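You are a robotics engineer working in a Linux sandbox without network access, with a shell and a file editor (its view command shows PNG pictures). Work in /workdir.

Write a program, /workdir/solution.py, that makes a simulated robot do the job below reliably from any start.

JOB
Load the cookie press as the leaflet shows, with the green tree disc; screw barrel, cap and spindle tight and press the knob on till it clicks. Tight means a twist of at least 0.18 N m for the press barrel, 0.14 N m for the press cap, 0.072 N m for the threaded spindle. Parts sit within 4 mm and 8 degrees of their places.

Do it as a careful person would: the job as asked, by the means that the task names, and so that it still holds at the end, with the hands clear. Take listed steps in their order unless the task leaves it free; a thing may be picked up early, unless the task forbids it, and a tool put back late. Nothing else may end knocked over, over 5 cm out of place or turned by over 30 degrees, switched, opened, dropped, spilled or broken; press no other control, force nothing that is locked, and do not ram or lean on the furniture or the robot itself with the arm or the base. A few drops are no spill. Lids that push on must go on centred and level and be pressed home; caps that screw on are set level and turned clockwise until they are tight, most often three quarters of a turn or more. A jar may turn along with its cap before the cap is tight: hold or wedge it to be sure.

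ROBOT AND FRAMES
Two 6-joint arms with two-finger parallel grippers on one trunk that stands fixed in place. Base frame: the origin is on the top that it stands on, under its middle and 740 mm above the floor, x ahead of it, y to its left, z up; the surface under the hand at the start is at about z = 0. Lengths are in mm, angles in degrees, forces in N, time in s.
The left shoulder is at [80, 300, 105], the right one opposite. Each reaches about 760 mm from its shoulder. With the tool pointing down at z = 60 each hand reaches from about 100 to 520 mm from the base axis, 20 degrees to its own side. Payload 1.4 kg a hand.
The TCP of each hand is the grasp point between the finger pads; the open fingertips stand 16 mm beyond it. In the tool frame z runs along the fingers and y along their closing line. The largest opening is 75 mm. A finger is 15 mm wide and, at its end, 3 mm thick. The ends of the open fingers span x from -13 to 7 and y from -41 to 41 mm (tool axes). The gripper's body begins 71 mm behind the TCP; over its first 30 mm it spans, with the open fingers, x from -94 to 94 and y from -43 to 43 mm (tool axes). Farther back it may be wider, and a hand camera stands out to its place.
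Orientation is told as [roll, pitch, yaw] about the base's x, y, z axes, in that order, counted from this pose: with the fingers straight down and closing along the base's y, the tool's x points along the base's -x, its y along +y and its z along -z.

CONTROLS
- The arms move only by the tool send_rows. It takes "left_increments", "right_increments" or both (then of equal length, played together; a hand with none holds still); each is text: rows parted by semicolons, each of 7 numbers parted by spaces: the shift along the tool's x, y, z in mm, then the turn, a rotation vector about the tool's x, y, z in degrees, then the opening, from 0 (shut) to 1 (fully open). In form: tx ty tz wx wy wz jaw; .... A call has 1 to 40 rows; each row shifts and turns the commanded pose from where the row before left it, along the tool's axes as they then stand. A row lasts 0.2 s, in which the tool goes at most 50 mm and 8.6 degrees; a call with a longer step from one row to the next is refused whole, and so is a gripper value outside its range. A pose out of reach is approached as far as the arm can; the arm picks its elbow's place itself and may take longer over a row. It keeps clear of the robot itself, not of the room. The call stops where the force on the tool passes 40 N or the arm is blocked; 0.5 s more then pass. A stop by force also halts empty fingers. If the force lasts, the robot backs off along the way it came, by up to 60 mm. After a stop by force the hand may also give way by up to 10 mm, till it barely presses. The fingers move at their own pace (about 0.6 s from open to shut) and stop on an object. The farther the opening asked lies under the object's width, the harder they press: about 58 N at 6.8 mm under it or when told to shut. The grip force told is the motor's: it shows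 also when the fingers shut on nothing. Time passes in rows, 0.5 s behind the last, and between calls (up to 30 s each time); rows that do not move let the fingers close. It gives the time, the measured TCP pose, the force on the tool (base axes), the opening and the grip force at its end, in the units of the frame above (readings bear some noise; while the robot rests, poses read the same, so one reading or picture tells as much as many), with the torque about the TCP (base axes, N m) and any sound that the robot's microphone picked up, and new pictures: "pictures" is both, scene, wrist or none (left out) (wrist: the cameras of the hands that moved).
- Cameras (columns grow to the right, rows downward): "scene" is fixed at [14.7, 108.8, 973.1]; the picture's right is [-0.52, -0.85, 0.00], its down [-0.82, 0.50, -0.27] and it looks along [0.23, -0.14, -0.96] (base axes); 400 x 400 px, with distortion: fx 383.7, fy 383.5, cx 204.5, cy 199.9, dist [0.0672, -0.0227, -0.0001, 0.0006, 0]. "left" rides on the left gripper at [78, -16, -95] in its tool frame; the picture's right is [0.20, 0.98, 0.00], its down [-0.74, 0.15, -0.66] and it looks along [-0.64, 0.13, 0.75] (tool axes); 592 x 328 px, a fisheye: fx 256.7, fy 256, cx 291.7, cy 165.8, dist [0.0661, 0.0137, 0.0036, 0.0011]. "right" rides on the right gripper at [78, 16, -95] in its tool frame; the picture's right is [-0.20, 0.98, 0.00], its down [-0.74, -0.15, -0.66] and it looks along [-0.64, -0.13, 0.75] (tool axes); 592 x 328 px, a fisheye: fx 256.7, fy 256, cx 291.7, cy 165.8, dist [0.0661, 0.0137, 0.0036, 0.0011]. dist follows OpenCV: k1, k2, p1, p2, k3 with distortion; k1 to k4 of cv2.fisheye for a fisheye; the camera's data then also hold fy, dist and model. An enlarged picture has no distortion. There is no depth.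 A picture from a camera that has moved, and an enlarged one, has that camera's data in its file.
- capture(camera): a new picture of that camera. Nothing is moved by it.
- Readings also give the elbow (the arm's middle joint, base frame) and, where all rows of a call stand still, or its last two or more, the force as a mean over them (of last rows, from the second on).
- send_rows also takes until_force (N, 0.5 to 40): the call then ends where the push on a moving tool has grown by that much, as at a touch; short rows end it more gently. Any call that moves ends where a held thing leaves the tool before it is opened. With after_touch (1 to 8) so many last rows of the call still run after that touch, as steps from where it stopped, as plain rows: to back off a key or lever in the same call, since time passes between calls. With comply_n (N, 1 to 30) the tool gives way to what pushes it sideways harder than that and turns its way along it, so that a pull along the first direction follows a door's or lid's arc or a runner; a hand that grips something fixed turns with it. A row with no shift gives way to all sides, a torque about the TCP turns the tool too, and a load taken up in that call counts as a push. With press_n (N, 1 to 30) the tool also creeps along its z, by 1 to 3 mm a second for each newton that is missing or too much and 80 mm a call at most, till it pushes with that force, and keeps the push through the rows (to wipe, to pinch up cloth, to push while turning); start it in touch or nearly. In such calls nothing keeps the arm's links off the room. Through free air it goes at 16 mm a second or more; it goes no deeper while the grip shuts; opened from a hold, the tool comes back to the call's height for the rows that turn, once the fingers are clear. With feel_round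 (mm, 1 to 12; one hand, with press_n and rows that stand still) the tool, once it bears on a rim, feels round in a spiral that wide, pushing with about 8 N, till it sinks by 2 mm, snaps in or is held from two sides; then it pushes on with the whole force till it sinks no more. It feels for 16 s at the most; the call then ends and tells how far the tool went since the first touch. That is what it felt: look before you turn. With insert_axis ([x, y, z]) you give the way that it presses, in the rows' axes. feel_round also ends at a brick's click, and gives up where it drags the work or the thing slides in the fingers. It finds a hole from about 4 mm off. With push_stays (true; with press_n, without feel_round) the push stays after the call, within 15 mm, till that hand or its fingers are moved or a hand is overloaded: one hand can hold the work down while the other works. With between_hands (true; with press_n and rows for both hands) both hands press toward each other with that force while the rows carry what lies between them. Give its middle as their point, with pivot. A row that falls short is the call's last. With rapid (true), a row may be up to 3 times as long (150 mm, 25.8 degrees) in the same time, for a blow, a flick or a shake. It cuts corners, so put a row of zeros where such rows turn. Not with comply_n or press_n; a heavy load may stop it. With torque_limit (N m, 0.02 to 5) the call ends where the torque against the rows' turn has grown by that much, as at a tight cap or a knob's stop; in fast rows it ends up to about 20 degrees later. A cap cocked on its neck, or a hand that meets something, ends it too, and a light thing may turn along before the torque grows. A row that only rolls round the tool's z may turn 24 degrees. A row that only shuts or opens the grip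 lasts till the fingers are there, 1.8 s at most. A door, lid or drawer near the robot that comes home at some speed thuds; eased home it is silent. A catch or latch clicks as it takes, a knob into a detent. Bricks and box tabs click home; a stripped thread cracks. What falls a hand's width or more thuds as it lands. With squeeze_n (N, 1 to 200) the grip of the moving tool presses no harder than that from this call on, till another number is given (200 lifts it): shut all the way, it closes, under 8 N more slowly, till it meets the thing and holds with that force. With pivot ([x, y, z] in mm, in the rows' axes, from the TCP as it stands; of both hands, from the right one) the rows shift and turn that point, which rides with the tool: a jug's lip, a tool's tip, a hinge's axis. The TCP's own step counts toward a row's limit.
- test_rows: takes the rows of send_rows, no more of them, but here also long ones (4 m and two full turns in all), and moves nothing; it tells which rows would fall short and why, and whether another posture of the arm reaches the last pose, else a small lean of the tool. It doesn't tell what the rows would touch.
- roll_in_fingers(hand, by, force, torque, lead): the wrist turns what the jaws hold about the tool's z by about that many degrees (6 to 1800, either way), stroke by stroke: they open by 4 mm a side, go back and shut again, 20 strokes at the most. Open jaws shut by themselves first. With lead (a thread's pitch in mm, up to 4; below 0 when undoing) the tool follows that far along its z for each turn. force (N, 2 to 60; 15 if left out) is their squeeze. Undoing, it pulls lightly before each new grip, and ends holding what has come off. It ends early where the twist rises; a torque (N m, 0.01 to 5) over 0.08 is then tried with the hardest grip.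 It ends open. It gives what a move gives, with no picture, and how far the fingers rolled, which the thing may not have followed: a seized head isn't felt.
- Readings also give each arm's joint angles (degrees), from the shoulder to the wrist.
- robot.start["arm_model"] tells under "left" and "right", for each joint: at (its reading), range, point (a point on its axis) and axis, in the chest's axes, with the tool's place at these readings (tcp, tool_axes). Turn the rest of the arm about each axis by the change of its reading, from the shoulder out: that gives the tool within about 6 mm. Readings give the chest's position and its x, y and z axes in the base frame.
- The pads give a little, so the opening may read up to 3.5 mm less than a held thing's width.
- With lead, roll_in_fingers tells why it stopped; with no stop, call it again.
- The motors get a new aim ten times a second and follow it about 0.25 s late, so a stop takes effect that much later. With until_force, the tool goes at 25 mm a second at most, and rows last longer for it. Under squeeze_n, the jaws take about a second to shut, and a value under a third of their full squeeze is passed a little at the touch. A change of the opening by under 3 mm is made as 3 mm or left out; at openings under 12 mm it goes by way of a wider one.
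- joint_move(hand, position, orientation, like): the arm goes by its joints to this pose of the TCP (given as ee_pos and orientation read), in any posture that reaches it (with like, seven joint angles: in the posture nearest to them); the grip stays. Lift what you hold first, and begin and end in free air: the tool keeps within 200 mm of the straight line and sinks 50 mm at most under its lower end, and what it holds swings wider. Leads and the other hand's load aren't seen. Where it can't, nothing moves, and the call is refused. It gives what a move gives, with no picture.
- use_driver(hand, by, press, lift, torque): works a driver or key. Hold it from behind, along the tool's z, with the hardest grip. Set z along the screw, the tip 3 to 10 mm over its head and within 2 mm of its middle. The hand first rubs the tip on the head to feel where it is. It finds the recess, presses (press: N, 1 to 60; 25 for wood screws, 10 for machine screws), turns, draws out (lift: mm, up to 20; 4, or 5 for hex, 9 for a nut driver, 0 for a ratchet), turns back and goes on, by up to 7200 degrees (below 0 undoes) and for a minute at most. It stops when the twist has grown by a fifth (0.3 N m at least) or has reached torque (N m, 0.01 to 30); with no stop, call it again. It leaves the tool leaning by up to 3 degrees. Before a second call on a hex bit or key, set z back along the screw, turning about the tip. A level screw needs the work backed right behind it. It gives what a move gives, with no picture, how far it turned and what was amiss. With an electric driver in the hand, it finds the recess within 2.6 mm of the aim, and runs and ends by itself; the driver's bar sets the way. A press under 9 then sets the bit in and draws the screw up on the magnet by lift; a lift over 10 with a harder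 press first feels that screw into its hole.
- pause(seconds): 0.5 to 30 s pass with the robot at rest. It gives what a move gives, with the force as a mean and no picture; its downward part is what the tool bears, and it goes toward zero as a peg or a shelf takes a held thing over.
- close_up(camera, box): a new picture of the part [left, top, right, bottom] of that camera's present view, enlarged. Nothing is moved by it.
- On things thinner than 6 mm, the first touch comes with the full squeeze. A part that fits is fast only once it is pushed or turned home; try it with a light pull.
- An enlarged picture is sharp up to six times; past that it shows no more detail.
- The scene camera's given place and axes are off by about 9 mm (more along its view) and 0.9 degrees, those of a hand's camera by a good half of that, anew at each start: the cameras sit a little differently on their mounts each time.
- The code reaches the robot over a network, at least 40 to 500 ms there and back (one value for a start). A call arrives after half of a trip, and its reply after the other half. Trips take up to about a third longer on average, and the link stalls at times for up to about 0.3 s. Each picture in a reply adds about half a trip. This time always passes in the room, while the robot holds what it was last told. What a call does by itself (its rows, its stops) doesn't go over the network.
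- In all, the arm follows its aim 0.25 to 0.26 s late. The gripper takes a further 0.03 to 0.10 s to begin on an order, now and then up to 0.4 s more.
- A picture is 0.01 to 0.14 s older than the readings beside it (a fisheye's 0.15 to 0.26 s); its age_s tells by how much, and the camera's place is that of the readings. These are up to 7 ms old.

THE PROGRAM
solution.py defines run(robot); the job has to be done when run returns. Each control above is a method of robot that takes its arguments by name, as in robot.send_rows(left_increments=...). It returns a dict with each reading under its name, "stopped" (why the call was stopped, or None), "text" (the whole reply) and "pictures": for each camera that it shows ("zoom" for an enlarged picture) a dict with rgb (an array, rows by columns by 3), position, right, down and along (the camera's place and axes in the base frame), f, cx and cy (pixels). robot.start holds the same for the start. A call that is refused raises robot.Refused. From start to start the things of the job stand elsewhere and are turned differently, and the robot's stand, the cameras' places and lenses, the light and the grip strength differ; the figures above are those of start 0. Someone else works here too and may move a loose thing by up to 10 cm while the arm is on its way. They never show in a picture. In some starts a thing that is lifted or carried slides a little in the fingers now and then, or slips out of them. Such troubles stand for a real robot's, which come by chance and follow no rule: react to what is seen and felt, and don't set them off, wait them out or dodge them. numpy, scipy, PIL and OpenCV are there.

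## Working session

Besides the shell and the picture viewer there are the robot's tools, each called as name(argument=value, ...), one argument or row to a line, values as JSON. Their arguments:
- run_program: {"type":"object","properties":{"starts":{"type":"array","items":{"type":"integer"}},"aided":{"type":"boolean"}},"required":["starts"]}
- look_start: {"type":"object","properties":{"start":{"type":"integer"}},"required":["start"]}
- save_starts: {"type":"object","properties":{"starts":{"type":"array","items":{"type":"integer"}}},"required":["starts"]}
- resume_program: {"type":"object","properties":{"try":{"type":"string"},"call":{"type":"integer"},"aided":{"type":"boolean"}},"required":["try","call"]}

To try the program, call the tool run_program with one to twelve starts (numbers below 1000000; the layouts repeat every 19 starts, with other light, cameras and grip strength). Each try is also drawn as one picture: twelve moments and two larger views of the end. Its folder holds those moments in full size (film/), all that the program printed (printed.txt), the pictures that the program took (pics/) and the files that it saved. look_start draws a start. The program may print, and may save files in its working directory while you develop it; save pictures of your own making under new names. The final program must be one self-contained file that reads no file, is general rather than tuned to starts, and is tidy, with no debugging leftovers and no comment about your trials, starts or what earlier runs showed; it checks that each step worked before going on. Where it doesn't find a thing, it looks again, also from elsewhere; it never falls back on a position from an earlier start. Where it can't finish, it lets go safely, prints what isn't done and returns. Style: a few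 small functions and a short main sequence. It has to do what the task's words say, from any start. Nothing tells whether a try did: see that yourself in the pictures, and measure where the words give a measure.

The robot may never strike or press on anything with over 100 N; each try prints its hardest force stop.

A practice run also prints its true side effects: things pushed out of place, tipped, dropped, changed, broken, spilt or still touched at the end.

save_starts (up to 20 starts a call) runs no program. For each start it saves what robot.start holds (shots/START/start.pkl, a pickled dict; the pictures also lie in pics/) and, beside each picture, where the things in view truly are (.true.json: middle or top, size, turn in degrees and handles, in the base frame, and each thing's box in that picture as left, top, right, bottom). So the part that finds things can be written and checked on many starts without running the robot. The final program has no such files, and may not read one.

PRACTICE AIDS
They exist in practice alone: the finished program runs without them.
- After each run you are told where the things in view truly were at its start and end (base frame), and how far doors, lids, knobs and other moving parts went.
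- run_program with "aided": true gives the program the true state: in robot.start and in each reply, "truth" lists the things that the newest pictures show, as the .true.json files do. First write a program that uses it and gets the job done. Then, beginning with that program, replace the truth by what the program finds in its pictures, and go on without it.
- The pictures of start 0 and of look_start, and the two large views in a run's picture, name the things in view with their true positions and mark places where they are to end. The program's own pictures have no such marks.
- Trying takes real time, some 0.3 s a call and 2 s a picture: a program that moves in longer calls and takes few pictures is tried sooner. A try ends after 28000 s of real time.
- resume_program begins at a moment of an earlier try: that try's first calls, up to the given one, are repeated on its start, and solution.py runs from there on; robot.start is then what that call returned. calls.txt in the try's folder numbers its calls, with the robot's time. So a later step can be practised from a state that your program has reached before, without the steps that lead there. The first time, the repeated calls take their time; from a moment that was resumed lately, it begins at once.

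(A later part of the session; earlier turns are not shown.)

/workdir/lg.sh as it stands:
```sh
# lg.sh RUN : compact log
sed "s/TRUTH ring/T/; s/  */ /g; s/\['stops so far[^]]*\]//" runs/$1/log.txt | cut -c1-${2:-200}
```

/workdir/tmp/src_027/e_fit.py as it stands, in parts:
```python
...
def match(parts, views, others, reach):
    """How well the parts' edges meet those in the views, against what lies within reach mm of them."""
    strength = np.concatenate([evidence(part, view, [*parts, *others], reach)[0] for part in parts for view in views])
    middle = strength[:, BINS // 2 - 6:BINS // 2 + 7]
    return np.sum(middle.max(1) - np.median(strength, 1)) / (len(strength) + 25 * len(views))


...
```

View /workdir/runs/027_start0/film.png

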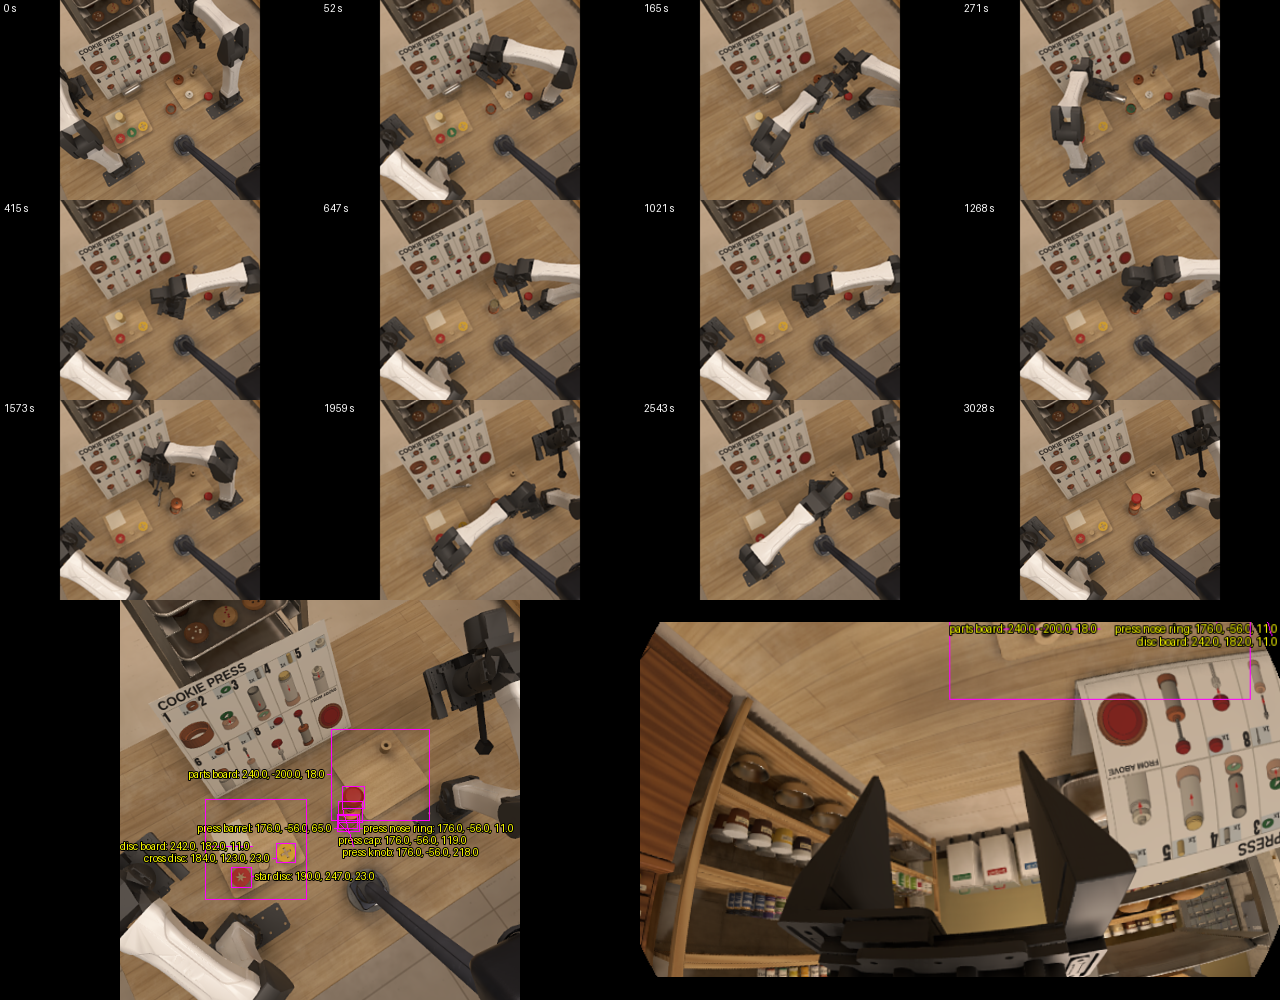

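```bash
cd /workdir; sh lg.sh 027_start0 190 | grep "fit f4[01]" | head -30 | cut -c1-130; cd runs/027_start0; python ../../mont.py ../../tmp/m.png 3 0.7 $(ls f400_* f401_* f416_* f417_* | grep -v "_17[5]_\|_19[0]_" | head -9)
```

```text
 fit f400_173_spindle [0.42, 0.38] at [183.7 -62.1 159.5] moved [ 0. -0.5 0.1] tilt 0.4 by 0.2 | T [ -1. 0. 212.] t2 y-36
 fit f401_174_spindle [0.32, 0.35] at [194.6 -85.5 154. ] moved [ 12.6 -25.3 -5.6] tilt 2.5 by 2.7 | T [ -1. 0. 212.] t2 y-36
 fit f401_175_spindle [0.35, 0.35] at [183.7 -62.1 159.9] moved [0.4 0.6 0.3] tilt 1.1 by 0.8 | T [ -1. 0. 212.] t2 y-36
 fit f401_176_ring [0.28, 0.41] at [167.5 -40.2 12.1] moved [-14.4 22.4 6.8] tilt 1.6 by 1.6 | T [179. -62. 11.] t0 y130
 fit f401_177_ring FAILED [0.15, 0.14] at [171.2 -40.8 12.1] moved [0. 0. 0.] tilt 0.0 by 0.0 | T [179. -62. 11.] t0 y130
 fit f404_178_spindle [0.46, 0.46] at [170.8 -40.4 148.1] moved [ 0. -0.1 0.2] tilt 0.3 by 0.4 | T [-13. 21. 200.] t2 y-35
 fit f405_179_spindle [0.32, 0.28] at [168.3 -34.2 146. ] moved [-2.4 6.3 -2. ] tilt 0.2 by 0.2 | T [-13. 21. 200.] t2 y-35
 fit f405_180_spindle [0.32, 0.32] at [170.6 -40.2 148.1] moved [-0.2 0.6 0.1] tilt 0.3 by 0.5 | T [-13. 21. 200.] t2 y-35
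 fit f405_181_ring [0.45, 0.44] at [172.1 -49.3 10.2] moved [ 1. -8.4 -1.9] tilt 1.1 by 1.1 | T [179. -62. 11.] t0 y130
 fit f405_182_ring FAILED [0.18, 0.2] at [174.1 -47.6 10.2] moved [0. 0. 0.] tilt 0.0 by 0.0 | T [179. -62. 11.] t0 y130
 fit f408_183_spindle [0.47, 0.47] at [174.6 -48.2 146.3] moved [ 0.1 0. -0.1] tilt 0.3 by 0.1 | T [-10. 14. 199.] t2 y-35
 fit f409_184_spindle [0.36, 0.32] at [173.5 -47.6 149.9] moved [-0.5 1. 3.7] tilt 0.8 by 0.7 | T [-10. 14. 199.] t2 y-35
 fit f409_185_spindle [0.37, 0.38] at [174.5 -48. 146.4] moved [0.1 1.1 0.1] tilt 1.3 by 1.0 | T [-10. 14. 199.] t2 y-35
 fit f409_186_ring [0.41, 0.42] at [173.5 -50. 6.4] moved [-0.4 -2.3 -3.8] tilt 1.1 by 1.1 | T [179. -62. 11.] t0 y130
 fit f409_187_ring [0.22, 0.56] at [180.7 -61.8 1.8] moved [ 5.5 -13.5 -4.5] tilt 1.0 by 1.0 | T [179. -62. 11.] t0 y130
 fit f412_188_spindle [0.48, 0.48] at [180.3 -59.2 136.1] moved [-0. 0. -0.1] tilt 0.3 by 0.1 | T [ -4. 3. 189.] t2 y-35
 fit f413_189_spindle [0.36, 0.3] at [181.8 -61.7 133.5] moved [ 1.8 -2.6 -2.6] tilt 0.4 by 0.3 | T [ -4. 3. 189.] t2 y-35
 fit f413_190_spindle [0.39, 0.36] at [180.9 -60.4 137.5] moved [ 0.8 -1. 1.4] tilt 0.5 by 0.3 | T [ -4. 3. 189.] t2 y-35
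 fit f413_191_ring [0.37, 0.42] at [171.4 -46.7 6.9] moved [-10. 12.5 6. ] tilt 1.2 by 1.2 | T [179. -62. 11.] t0 y130
 fit f413_192_ring [0.17, 0.28] at [184.9 -53.2 -0.9] moved [10.8 -7.5 -7.8] tilt 2.2 by 2.2 | T [179. -62. 11.] t0 y130
 fit f416_193_spindle [0.47, 0.46] at [180.8 -58. 135.5] moved [ 0. 0.2 -0. ] tilt 0.1 by 0.1 | T [ -4. 4. 188.] t2 y-35
 fit f417_194_spindle [0.39, 0.32] at [180.3 -56.6 135.8] moved [-0.2 1.6 0.3] tilt 0.5 by 0.5 | T [ -4. 4. 188.] t2 y-35
 fit f417_195_spindle [0.39, 0.38] at [180.6 -57.9 135.5] moved [ 0.4 0.5 -0. ] tilt 0.7 by 0.7 | T [ -4. 4. 188.] t2 y-35
 fit f417_196_ring [0.41, 0.43] at [173. -48.6 5.9] moved [-7.9 9. 5.2] tilt 1.0 by 1.0 | T [179. -62. 11.] t0 y130
 fit f417_197_ring [0.17, 0.56] at [180.7 -61.8 1.9] moved [ 5.6 -13.7 -4. ] tilt 1.0 by 1.0 | T [179. -62. 11.] t0 y130
 fit f419_198_spindle [0.49, 0.52] at [179.7 -61.8 129.8] moved [ 0.1 -2.3 0.6] tilt 1.2 by 1.0 | T [ -4. 3. 182.] t1 y-34
```

View /workdir/tmp/m.png

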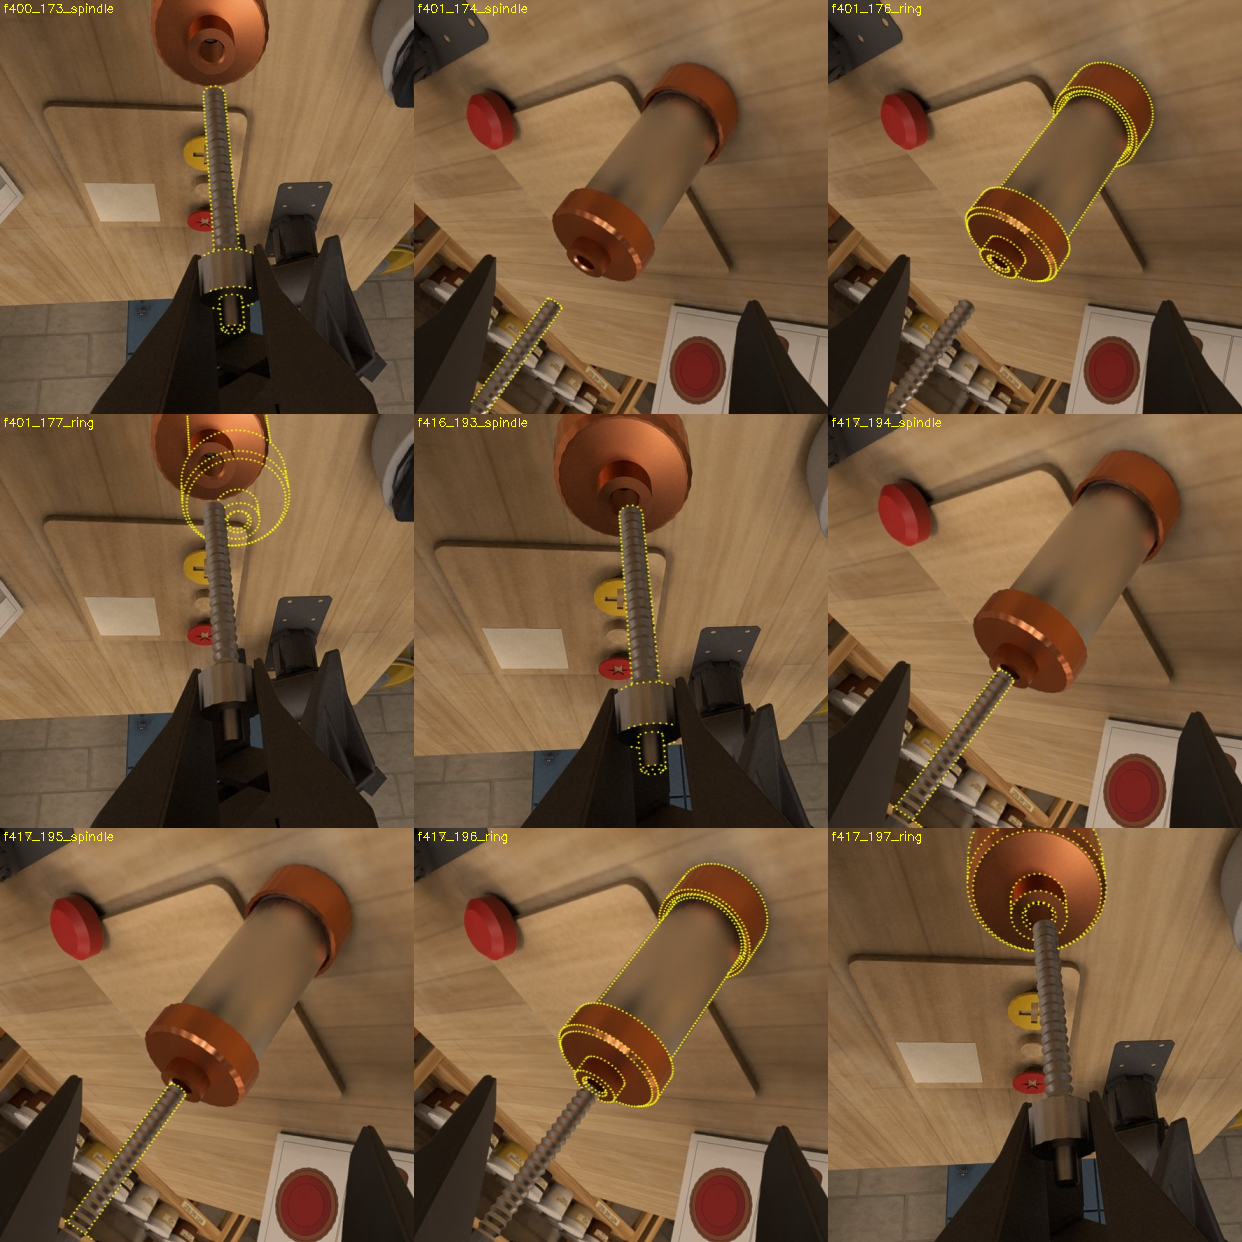

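```bash
cd /workdir/runs; sh ../lg.sh 027_start3 190 >/dev/null 2>&1; cd ..; sh lg.sh 027_start3 170 | awk '/DOUGH/{f=1} f' | head -42 | cut -c1-170; cd runs; python ../mont.py ../tmp/m.png 4 0.55 027_start6/f398_197* 027_start1/f214_099* 027_start10/f242_137* $(ls 027_start3/f1[67]*dough* | head -9)
```

```text
>> assemble 157 DOUGH cpu 77
<< stance left score 12.5 pitch 125 aside False
<< stance left score 12.5 pitch 125 aside False
 #158 399.9 r n26 [232.8, -347.8, 221.0] [-0.8, -23.1, -7.4] F [1.59, -0.87, 2.75] [0.0, -0.09, 0.08] w 75.0 0.1 
 #159 402.9 l n12 [388.3, 194.5, 56.5] [6.2, -33.8, -12.1] F [0.14, 0.07, 2.49] [-0.02, 0.12, -0.08] w 74.6 0.0 
 #160 408.9 l n26 [393.3, 198.3, 57.0] [6.0, -34.0, -11.3] F [0.0, -0.8, 2.4] [0.01, 0.0, 0.01] w 74.6 0.0 
 fit f161_059_dough [0.52, 0.52] at [428.9 192.1 18.1] moved [3.4 0.9 1.8] tilt 90.4 by 1.6 | T [457. 194. 19.] t90 y-97
 #162 411.1 l n5 [408.1, 199.5, 42.9] [5.8, -32.1, -11.4] F [-5.63, 1.23, -0.48] [0.09, 0.06, 0.09] w 54.6 0.0 
 #163 417.0 l n26 [408.6, 199.2, 43.7] [5.9, -32.3, -11.5] F [-4.3, 1.1, -1.1] [0.02, 0.02, 0.03] w 54.6 0.1 
 #164 422.9 l n26 [407.6, 199.9, 43.3] [6.1, -32.2, -11.6] F [1.7, -1.4, 1.9] [-0.04, 0.07, -0.03] w 54.6 0.1 
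 #165 424.9 l n6 [423.1, 200.5, 21.1] [6.3, -32.2, -11.6] F [-3.13, -0.34, 1.2] [0.03, 0.06, 0.08] w 54.6 0.0 
 #166 428.1 l n7 {'squeeze_n': 4} [424.3, 199.2, 21.2] [6.2, -32.4, -11.7] F [-2.4, 0.4, 0.68] [0.0, -0.04, 0.06] w 33.0 4.1 
 #167 430.6 l n9 [422.4, 201.3, 69.5] [6.2, -31.6, -11.6] F [0.87, -0.92, -5.0] [0.02, -0.12, 0.06] w 32.8 3.2 
 fit f168_060_dough [0.41, 0.42] at [505. 180.7 64.8] moved [ 0.2 -2.1 1.3] tilt 87.1 by 1.8 | T [453. 196. 54.] t113 y-143
<< take left w 32.8 | T [453. 196. 54.] t113 y-143
>> put_in 168 dough left
 #169 439.9 l n26 [267.5, -35.3, 214.8] [4.1, 52.9, 64.7] F [-3.99, 1.52, -2.48] [0.14, -0.09, -0.02] w 32.8 2.9 
 #170 445.8 l n26 [268.3, -35.5, 214.5] [3.2, 53.5, 64.0] F [5.8, -1.8, 0.7] [0.05, -0.01, -0.02] w 32.8 2.6 
 #171 451.6 l n26 [268.3, -36.9, 217.3] [3.0, 53.9, 63.8] F [3.9, -1.7, 1.5] [0.03, -0.05, 0.01] w 32.8 2.9 
<< astray [ 1.5 79.8 0.4] | T [ -7. -13. 179.] t159 y-91
<< vantages right score 15.5
 #172 457.3 r n13 [163.3, -85.8, 173.3] [29.2, -27.7, -11.8] F [0.26, 1.47, 2.7] [-0.12, 0.05, 0.06] w 75.0 0.1 
<< watcher right dist 240 slant 65 ease 26 side 41
 fit f173_061_dough [0.39, 0.39] at [267. -47.6 144. ] moved [0.7 0.7 3.3] tilt 4.0 by 3.7 | T [ -7. -13. 179.] t159 y-91
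 fit f174_062_dough [0.21, 0.22] at [261.3 -43.8 136.2] moved [-5.7 2.3 -7.9] tilt 5.9 by 2.1 | T [ -7. -13. 179.] t159 y-91
 fit f174_063_dough [0.21, 0.2] at [266.4 -47.9 144.3] moved [-0.9 -2. 0.2] tilt 6.4 by 2.5 | T [ -7. -13. 179.] t159 y-91
 fit f174_064_ring [0.25, 0.34] at [270.8 -51.9 8.6] moved [ 6.6 -1.2 7.2] tilt 0.4 by 0.4 | T [260. -46. 11.] t0 y-127
 fit f174_065_ring FAILED [0.18, 0.18] at [271.6 -52.1 8.6] moved [0. 0. 0.] tilt 0.0 by 0.0 | T [260. -46. 11.] t0 y-127
<< look True est [ -4.6 4.5 135.4] drift [ 6.3 -3.4 7.4] | T [ -7. -13. 179.] t159 y-91
<< astray [ 6.5 12.4 4. ] | T [ -7. -13. 179.] t159 y-91
 #175 462.4 l n5 [275.7, -37.1, 203.6] [3.5, 57.4, 64.4] F [-0.62, -0.41, 1.46] [0.2, 0.0, 0.04] w 32.8 3.7 
 #176 468.3 l n26 [274.9, -37.5, 205.0] [3.3, 57.7, 64.3] F [0.4, 1.0, -1.4] [0.02, -0.03, -0.03] w 32.8 3.0 
 fit f177_066_dough [0.38, 0.35] at [277.2 -42.4 138.6] moved [3.4 6. 6.6] tilt 6.9 by 6.7 | T [ -1. -15. 168.] t155 y-90
 fit f178_067_dough [0.2, 0.38] at [239.3 -14.5 137. ] moved [-35.1 21.7 -2.6] tilt 15.1 by 10.1 | T [ -1. -15. 168.] t155 y-90
 fit f178_068_dough [0.33, 0.39] at [277.9 -41.2 134.5] moved [12.1 -0.7 -5.2] tilt 15.7 by 17.0 | T [ -1. -15. 168.] t155 y-90
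 fit f178_069_ring FAILED [0.18, 0.2] at [271.6 -52.1 8.6] moved [0. 0. 0.] tilt 0.0 by 0.0 | T [260. -46. 11.] t0 y-127
 fit f178_070_ring FAILED [0.13, 0.05] at [271.6 -52.1 8.6] moved [0. 0. 0.] tilt 0.0 by 0.0 | T [260. -46. 11.] t0 y-127
<< look False est [ 5.6 9.6 130. ] drift [ 43.5 -32.6 13. ] | T [ -1. -15. 168.] t155 y-90
 #179 474.9 r n13 [233.6, -346.1, 221.4] [-0.5, -22.9, -7.6] F [-1.87, 0.16, -4.3] [-0.04, -0.06, -0.06] w 75.0 0.1 
!! dough: the press is not where it should be
>> withdraw 179 left
 #180 476.7 l n6 [274.9, -37.5, 205.2] [3.2, 57.7, 64.2] F [-0.03, 0.36, -1.23] [0.0, -0.04, -0.04] w 32.8 3.5 
```

View /workdir/tmp/m.png

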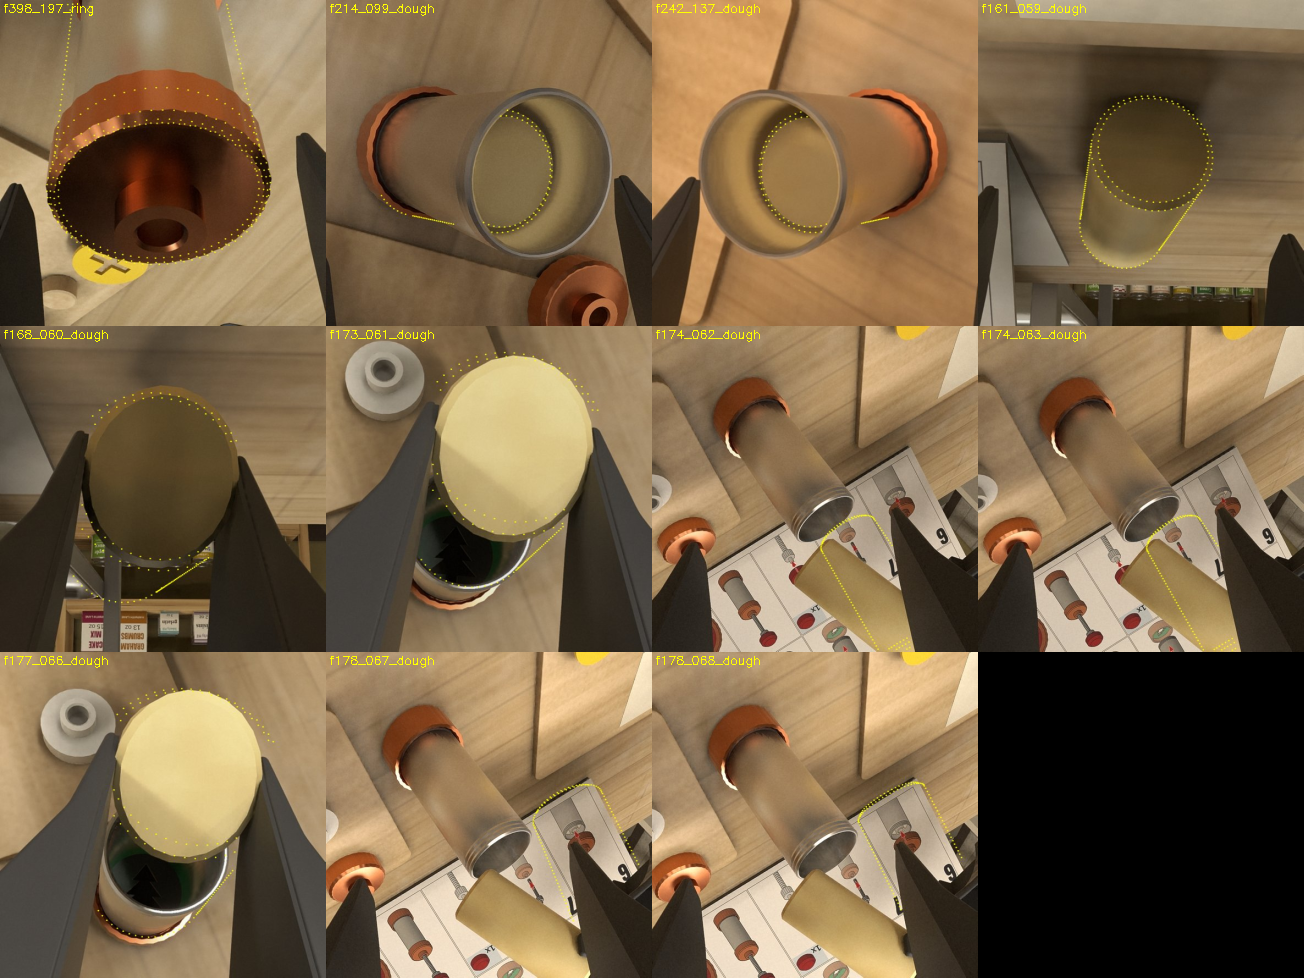

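```bash
cd /workdir; sh lg.sh 027_start3 420 | grep -B6 -A22 "was stopped" | grep -v "fit f" | cut -c1-400; sh lg.sh 027_start6 200 | grep -B8 -A5 "barrel is not" | cut -c1-200;  sh lg.sh 027_start6 200 | grep -A8 "search .* barrel" | cut -c1-100 | head -3; sh lg.sh 027_start6 200 | grep "fit.*barrel" | sed -n 4,8p
```

```text
<< look True est [ -0.1 -0.8 105.5] drift [ 1.9 -4.1 1.2] | T [ 0. -3. 146.] t179 y23
<< astray [0.8 0.5 0.4] | T [ 0. -3. 146.] t179 y23
 #285 805.6 l n9 [263.6, -38.3, 159.8] [-1.5, 25.2, 176.9] F [0.9, -8.0, 1.2] [0.03, 0.03, -0.02] w 32.8 3.3 ['left hand out of reach, approached as far as the arm can: row 4 (row 4: the arm would meet the other arm; short by 7.0 mm and 0.0 degrees)']
 #286 810.2 r n19 [233.5, -348.0, 222.8] [-1.3, -23.1, -7.2] F [-0.55, 0.5, -3.28] [-0.04, -0.09, 0.07] w 75.0 0.0 
!! dough: the left arm was stopped (out of reach)
>> withdraw 286 left
 #287 812.1 l n6 [263.7, -38.4, 159.9] [-1.4, 25.2, 177.0] F [0.74, -5.58, 0.37] [0.07, 0.06, -0.01] w 32.8 3.5 
 #288 814.6 l n9 [264.3, -40.2, 211.4] [-1.0, 25.4, 177.0] F [-0.88, 7.29, -5.57] [-0.1, 0.02, 0.0] w 32.8 3.2 
>> withdraw 288 right
>> put_in 288 dough left
 #289 816.4 l n4 [263.9, -41.3, 215.9] [-1.7, 25.2, 176.2] F [0.25, 2.35, -0.6] [-0.04, 0.06, -0.07] w 32.8 3.3 
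<< astray [ 1.2 79.8 0.1] | T [ -1. -4. 180.] t180 y23
<< vantages right score 11.4
 #290 822.0 r n16 [233.0, -163.5, 154.7] [29.9, -36.1, 43.6] F [0.44, -0.14, 2.57] [-0.08, 0.09, -0.04] w 75.0 0.0 
<< watcher right dist 244 slant 75 ease 24 side 19
<< look True est [ 1.1 -2.8 139.1] drift [ 0.7 -3.5 0.8] | T [ -1. -4. 180.] t180 y23
<< astray [ 3.1 16.1 0.4] | T [ -1. -4. 180.] t180 y23
 #293 827.4 l n6 [262.4, -39.9, 199.6] [-1.7, 25.2, 176.3] F [2.06, -7.1, 2.18] [0.09, 0.15, -0.03] w 32.8 3.3 
 #294 833.3 l n26 [262.4, -38.9, 199.4] [-2.0, 25.5, 176.0] F [2.4, -5.9, 2.0] [0.04, -0.02, 0.0] w 32.8 3.4 
 fit f088_040_barrel [0.33, 0.34] at [336.4 185.7 32.3] moved [-0.7 -1. 0. ] tilt 88.7 by 0.5 | T [303. 141. 32.] t90 y150
 #89 238.2 l n4 [287.5, 121.4, 57.7] [-3.7, 24.2, -123.6] F [-0.55, -0.05, 2.28] [0.04, 0.02, 0.01] w 60.0 0.1 
 #90 244.0 l n26 [290.0, 118.3, 59.6] [-3.3, 24.0, -123.3] F [-0.2, -1.0, 0.3] [-0.02, -0.04, 0.0] w 60.0 0.1 
 #91 250.0 l n26 [288.2, 118.9, 61.0] [-3.8, 24.3, -123.8] F [-3.5, 5.3, 0.3] [-0.04, 0.02, -0.04] w 60.0 0.1 
 #92 252.0 l n7 [293.0, 130.4, 34.3] [-4.0, 24.3, -123.8] F [-1.41, 0.81, 2.05] [-0.06, 0.09, 0.04] w 60.0 0.2 
 #93 257.8 l n26 [294.2, 130.0, 35.0] [-3.9, 24.2, -123.7] F [-0.1, 0.8, -0.5] [0.04, 0.01, 0.0] w 60.0 0.1 
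 #94 260.0 l n7 {'squeeze_n': 200} [294.2, 130.1, 35.0] [-3.9, 24.3, -123.7] F [-0.2, 0.1, -0.27] [0.04, 0.0, -0.03] w 46.6 59.0 
 #95 262.3 l n9 [295.4, 130.9, 75.9] [-3.7, 25.0, -124.0] F [0.2, 0.1, -1.5] [0.01, -0.01, 0.02] w 0.0 45.3 stopped in row 6 (left hand): the held thing left the tool; the commanded pose is now the me
!! barrel: the barrel is not where it should be
<< astray [239.6 72. 89.4] | T [304. 140. 31.] t90 y151
>> withdraw 95 left
 #96 264.1 l n6 [295.5, 130.8, 75.9] [-3.7, 25.0, -124.0] F [0.3, 0.0, -0.64] [0.01, 0.0, -0.01] w 0.0 45.2 
 #97 265.7 l n4 [295.5, 131.0, 75.9] [-3.7, 25.0, -124.0] F [0.06, 0.0, -0.28] [0.02, 0.04, 0.01] w 12.0 0.1 
 #98 267.5 l n6 [288.7, 118.4, 103.3] [-3.8, 25.0, -124.0] F [-1.12, 4.08, -2.09] [0.0, -0.05, -0.02] w 12.0 0.1 
>> search 98 barrel
 #99 273.3 l n26 [223.1, 345.5, 216.4] [-1.7, -20.7, 8.4] F [0.6, -0.64, 1.01] [0.11, -0.09, -0.06] 
 #100 275.6 l n8 [299.0, 287.6, 159.3] [-2.5, 1.2, -14.5] F [-4.53, -0.38, -3.42] [-0.04, -0.05, 0.0
 fit f146_042_barrel [0.34, 0.34] at [336.8 185.5 32.7] moved [ 1.6 -2. -2.8] tilt 89.9 by 1.8 | T [304. 140. 31.] t90 y151
 fit f153_043_barrel [0.42, 0.43] at [336.8 186.9 83. ] moved [ 0.9 0.5 -0.8] tilt 90.2 by 0.7 | T [305. 140. 81.] t90 y151
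 fit f158_044_barrel [0.42, 0.42] at [268.2 -41.3 45.6] moved [ 0.1 -0. -0. ] tilt 0.6 by 0.4 | T [-2. 1. 96.] t1 y167
 fit f159_045_barrel [0.45, 0.44] at [265.9 -43. 48.3] moved [-2.8 -4.4 2.6] tilt 3.5 by 3.0 | T [-2. 1. 96.] t1 y167
 fit f159_046_barrel [0.45, 0.45] at [268.2 -41.5 45.8] moved [-0.5 -2.9 0.1] tilt 3.4 by 3.0 | T [-2. 1. 96.] t1 y167
```

```bash
cd /workdir; cat > t_err.py <<'E'
"""python t_err.py RUN : estimated against true offsets of every look"""
import sys,re,glob,numpy as np
np.set_printoptions(precision=1,suppress=True)
H=dict(disc=1.2,barrel=52.5,dough=39.5,piston=11.5,cap=13,spindle=54,knob=10.5); E={}
num=lambda s:np.array(s.split(),float)
for f in sorted(glob.glob(f'runs/{sys.argv[1]}_start*/log.txt')):
    row={}
    for l in open(f):
        if l.startswith('>> put_in'): p=l.split()[3]
        m=re.match(r'<< look (\w+) est \[(.*?)\] drift \[(.*?)\] \| T \[(.*?)\] t(\d+)',l)
        if m and np.abs(num(m[4])[:2]).max()<30:
            e=num(m[2])+[0,0,H[p]]-num(m[4]); E.setdefault(p,[]).append(e); row.setdefault(p,[]).append(f'{np.hypot(*e[:2]):.1f}/{e[2]:.0f}')
    print(f.split('/')[1]); [print('   ',p,*v) for p,v in row.items()]
E
python t_err.py 027
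```

```text
027_start0
    disc 0.9/-1 0.8/-0 0.8/0
    barrel 0.2/1 1.2/1 0.7/0 1.1/1 1.8/1 2.3/-3
    dough 1.2/-0 0.9/-1 1.3/-1 0.5/-1 0.4/-1 0.6/-1 1.0/-0 1.9/-1
    piston 0.8/0 0.1/-1 1.1/-1 0.4/1
    cap 0.3/-0 1.1/-0 2.5/-3
    spindle 25.2/-10 16.9/-8 4.2/0 5.5/0 4.7/1 7.9/4 5.0/-0 3.5/1 19.1/-7 14.8/-12 17.5/-15 3.4/2 19.8/-8 16.5/-13 16.2/-13 3.2/1 5.5/0 8.5/-2 7.7/-2 11.2/-4 3.0/2 2.3/2 1.4/2 1.8/2 1.3/2 2.3/1 1.3/2 2.5/2
    knob 0.3/-0 2.3/0 2.6/0 2.2/-0 2.0/0 1.2/-0 7.4/-1 0.7/-0 0.9/0 1.4/0 1.6/-0 2.1/-0 4.1/-1
027_start1
    disc 0.4/-1 0.5/-0 0.7/1 0.7/-0 0.2/-0
    barrel 0.6/0 0.6/1 0.6/-0 2.5/-2
    dough 0.4/-1 0.8/-1 1.0/-0 0.8/-0 0.5/-1 0.9/-1
027_start10
    disc 2.7/-0 0.4/0 0.8/0 0.3/0 0.6/-0 0.7/-0 0.1/-0
    barrel 4.0/0 0.5/0 0.2/1 0.4/0 2.2/-1 1.1/-1 1.0/-4
    dough 1.3/-1 1.1/-0 1.5/-0 1.1/-1 1.3/-0 1.3/-1 1.5/-1 1.0/-1 0.2/-0
027_start3
    disc 0.9/-1 0.7/-0 0.3/0
    barrel 3.5/2 1.0/2 1.3/1 1.7/1 2.3/-1
    dough 17.7/-4 25.5/2 11.4/-17 11.8/-17 4.7/-1 0.6/-1 2.5/-1 3.0/-1 2.2/-1 2.4/-1 1.1/-1 3.4/-0 0.3/-1
    piston 1.1/-1 1.2/-0 1.2/-0 0.3/-0 0.4/-0 0.5/-0 1.1/-1
    cap 1.3/0 1.0/-0 0.6/-1 0.6/-1 0.5/-2
    spindle 20.6/-9 1.7/2 2.6/1 2.6/1 1.4/2 17.9/-5 1.2/2 1.1/0 2.2/2 1.3/3 19.3/-6 1.2/2 1.8/2 1.7/2 25.9/-9 1.9/1 1.6/1 1.7/2 2.4/2 19.7/-6 2.1/2 2.1/1 3.9/1
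    knob 0.9/-0 0.6/0 0.8/0 12.9/-1 0.8/-0 1.2/0 0.4/1 1.4/1 9.4/-2 0.0/1 0.8/0 0.7/1 0.5/-0 0.6/-0
027_start6
    disc 0.4/0 0.3/-0 0.8/-0 0.3/0 0.5/-0 0.9/-0 0.5/0
    barrel 1.0/0 2.1/-0 1.3/1 1.0/1 1.4/-2
    dough 1.0/-1 1.1/-1 0.6/-1 1.3/-1 0.8/-1 0.6/-1 0.3/0 0.1/-1 1.2/1
    piston 1.1/-1 0.5/-1 1.0/-0 1.3/-1 0.5/-0 1.9/-1
    cap 1.1/-0 0.2/-0 0.4/-0 0.9/0 1.8/0
    spindle 2.4/-1 2.9/2 0.9/2 1.8/3 1.8/2 1.3/2 1.3/2 2.5/3 2.1/2 1.9/2 2.3/2 2.2/2 2.4/2 4.1/2
    knob 1.1/-0 1.1/1 0.8/1 1.5/1 0.9/0
027_start7
    disc 0.1/-0 0.4/0 0.8/0 0.6/-1
    barrel 3.6/-1 2.3/-1 0.9/-2 2.2/-2 1.8/-2 2.5/-1 1.9/0 1.6/-0 0.5/0 0.4/0 1.0/1 1.1/-4
    dough 1.3/-0 1.1/-1 1.4/-1 1.3/-1 0.9/-1 1.2/-1
    piston 0.6/-1 0.9/-1 0.5/-1 1.3/-1
    cap 0.9/-1 0.9/-0 1.8/-2
    spindle 2.8/-2 2.5/2 2.3/2 3.0/2
    knob 0.7/-0 0.9/0 16.8/-1 0.4/0 0.2/0 1.0/1 0.8/0 0.8/0 17.6/-1 0.6/0 0.6/0 0.7/1 0.4/0 0.7/1 0.9/-0 1.1/-0 0.8/-0
```

```bash
cd /workdir; grep -l "left the tool" runs/*/log.txt; grep -h "left the tool" runs/02[4-7]*/log.txt | cut -c1-200; sh lg.sh 027_start0 150 | grep -v "^ #" | awk '/search .* spindle/{f++} f==1' | grep -v "<< find\|FAILED" | head -20;  cd runs; python ../mont.py ../tmp/m.png 4 0.55 $(ls 027_start0/f52[0-3]* | head -4)  $(ls 027_start0/f580* | head -2) $(ls 027_start0/f697* | head -1) $(ls 027_start0/f4[0-9][0-9]*knob* 027_start3/f7*ring* | sed -n '20,24p')
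```

```text
runs/024_start9/log.txt
runs/025_start1/log.txt
runs/027_start6/log.txt
 #716 1231.2 l n9  [99.0, -80.1, 278.6] [-1.1, -38.8, -91.2] F [-0.3, 1.1, -0.5] [0.01, -0.01, 0.0] w 0.0 46.3 stopped in row 6 (left hand): the held thing left the tool; the commanded pose is now the
 #505 901.0 r n4  [235.2, -173.0, 125.1] [-0.7, -13.0, 82.4] F [0.0, 0.7, 0.2] [-0.1, 0.02, 0.0] w 0.0 39.7 stopped in row 1 (right hand): the held thing left the tool; the commanded pose is now the m
!! cap: the right arm was stopped (stopped in row 1 (right hand): the held thing left the tool; the commanded pose is now the measured one)
 #95 262.3 l n9  [295.4, 130.9, 75.9] [-3.7, 25.0, -124.0] F [0.2, 0.1, -1.5] [0.01, -0.01, 0.02] w 0.0 45.3 stopped in row 6 (left hand): the held thing left the tool; the commanded pose is now the m
>> search 464 spindle
<< chart ring [183. -68. 13.] t0 disc [183. -68. 13.] t0 barrel [183. -68. 67.] t0 dough [183. -68. 54.] t0 piston [183. -68. 105.] t0 cap [183. -68. 
<< stance right score 3.8 pitch 65 aside False
<< stance right score 7.9 pitch 80 aside True
 fit f501_259_spindle [0.17, 0.31] at [ 117.4 -130.5 22.7] moved [ 1.3 -2.3 11.8] tilt 88.9 by 19.8 | T [102. -73. 9.] t86 y17
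<< stance right score 7.4 pitch 80 aside True
 fit f503_260_spindle [0.31, 0.29] at [ 116.3 -129.8 23.1] moved [-1.2 0.6 1.1] tilt 88.1 by 0.8 | T [102. -73. 9.] t86 y17
 fit f510_261_spindle [0.29, 0.35] at [ 115.3 -123.4 51.5] moved [ -2.3 5.4 -17.1] tilt 83.6 by 4.3 | T [101. -72. 57.] t86 y18
<< take right w 18.6 | T [101. -72. 57.] t86 y18
>> lay_aside 510 spindle
<< stance right score 3.0 pitch 65 aside False
!! spindle: the spindle is not where it should be
>> withdraw 523 left
>> withdraw 523 rightls: cannot access '027_start0/f4[0-9][0-9]*knob*': No such file or directory
```

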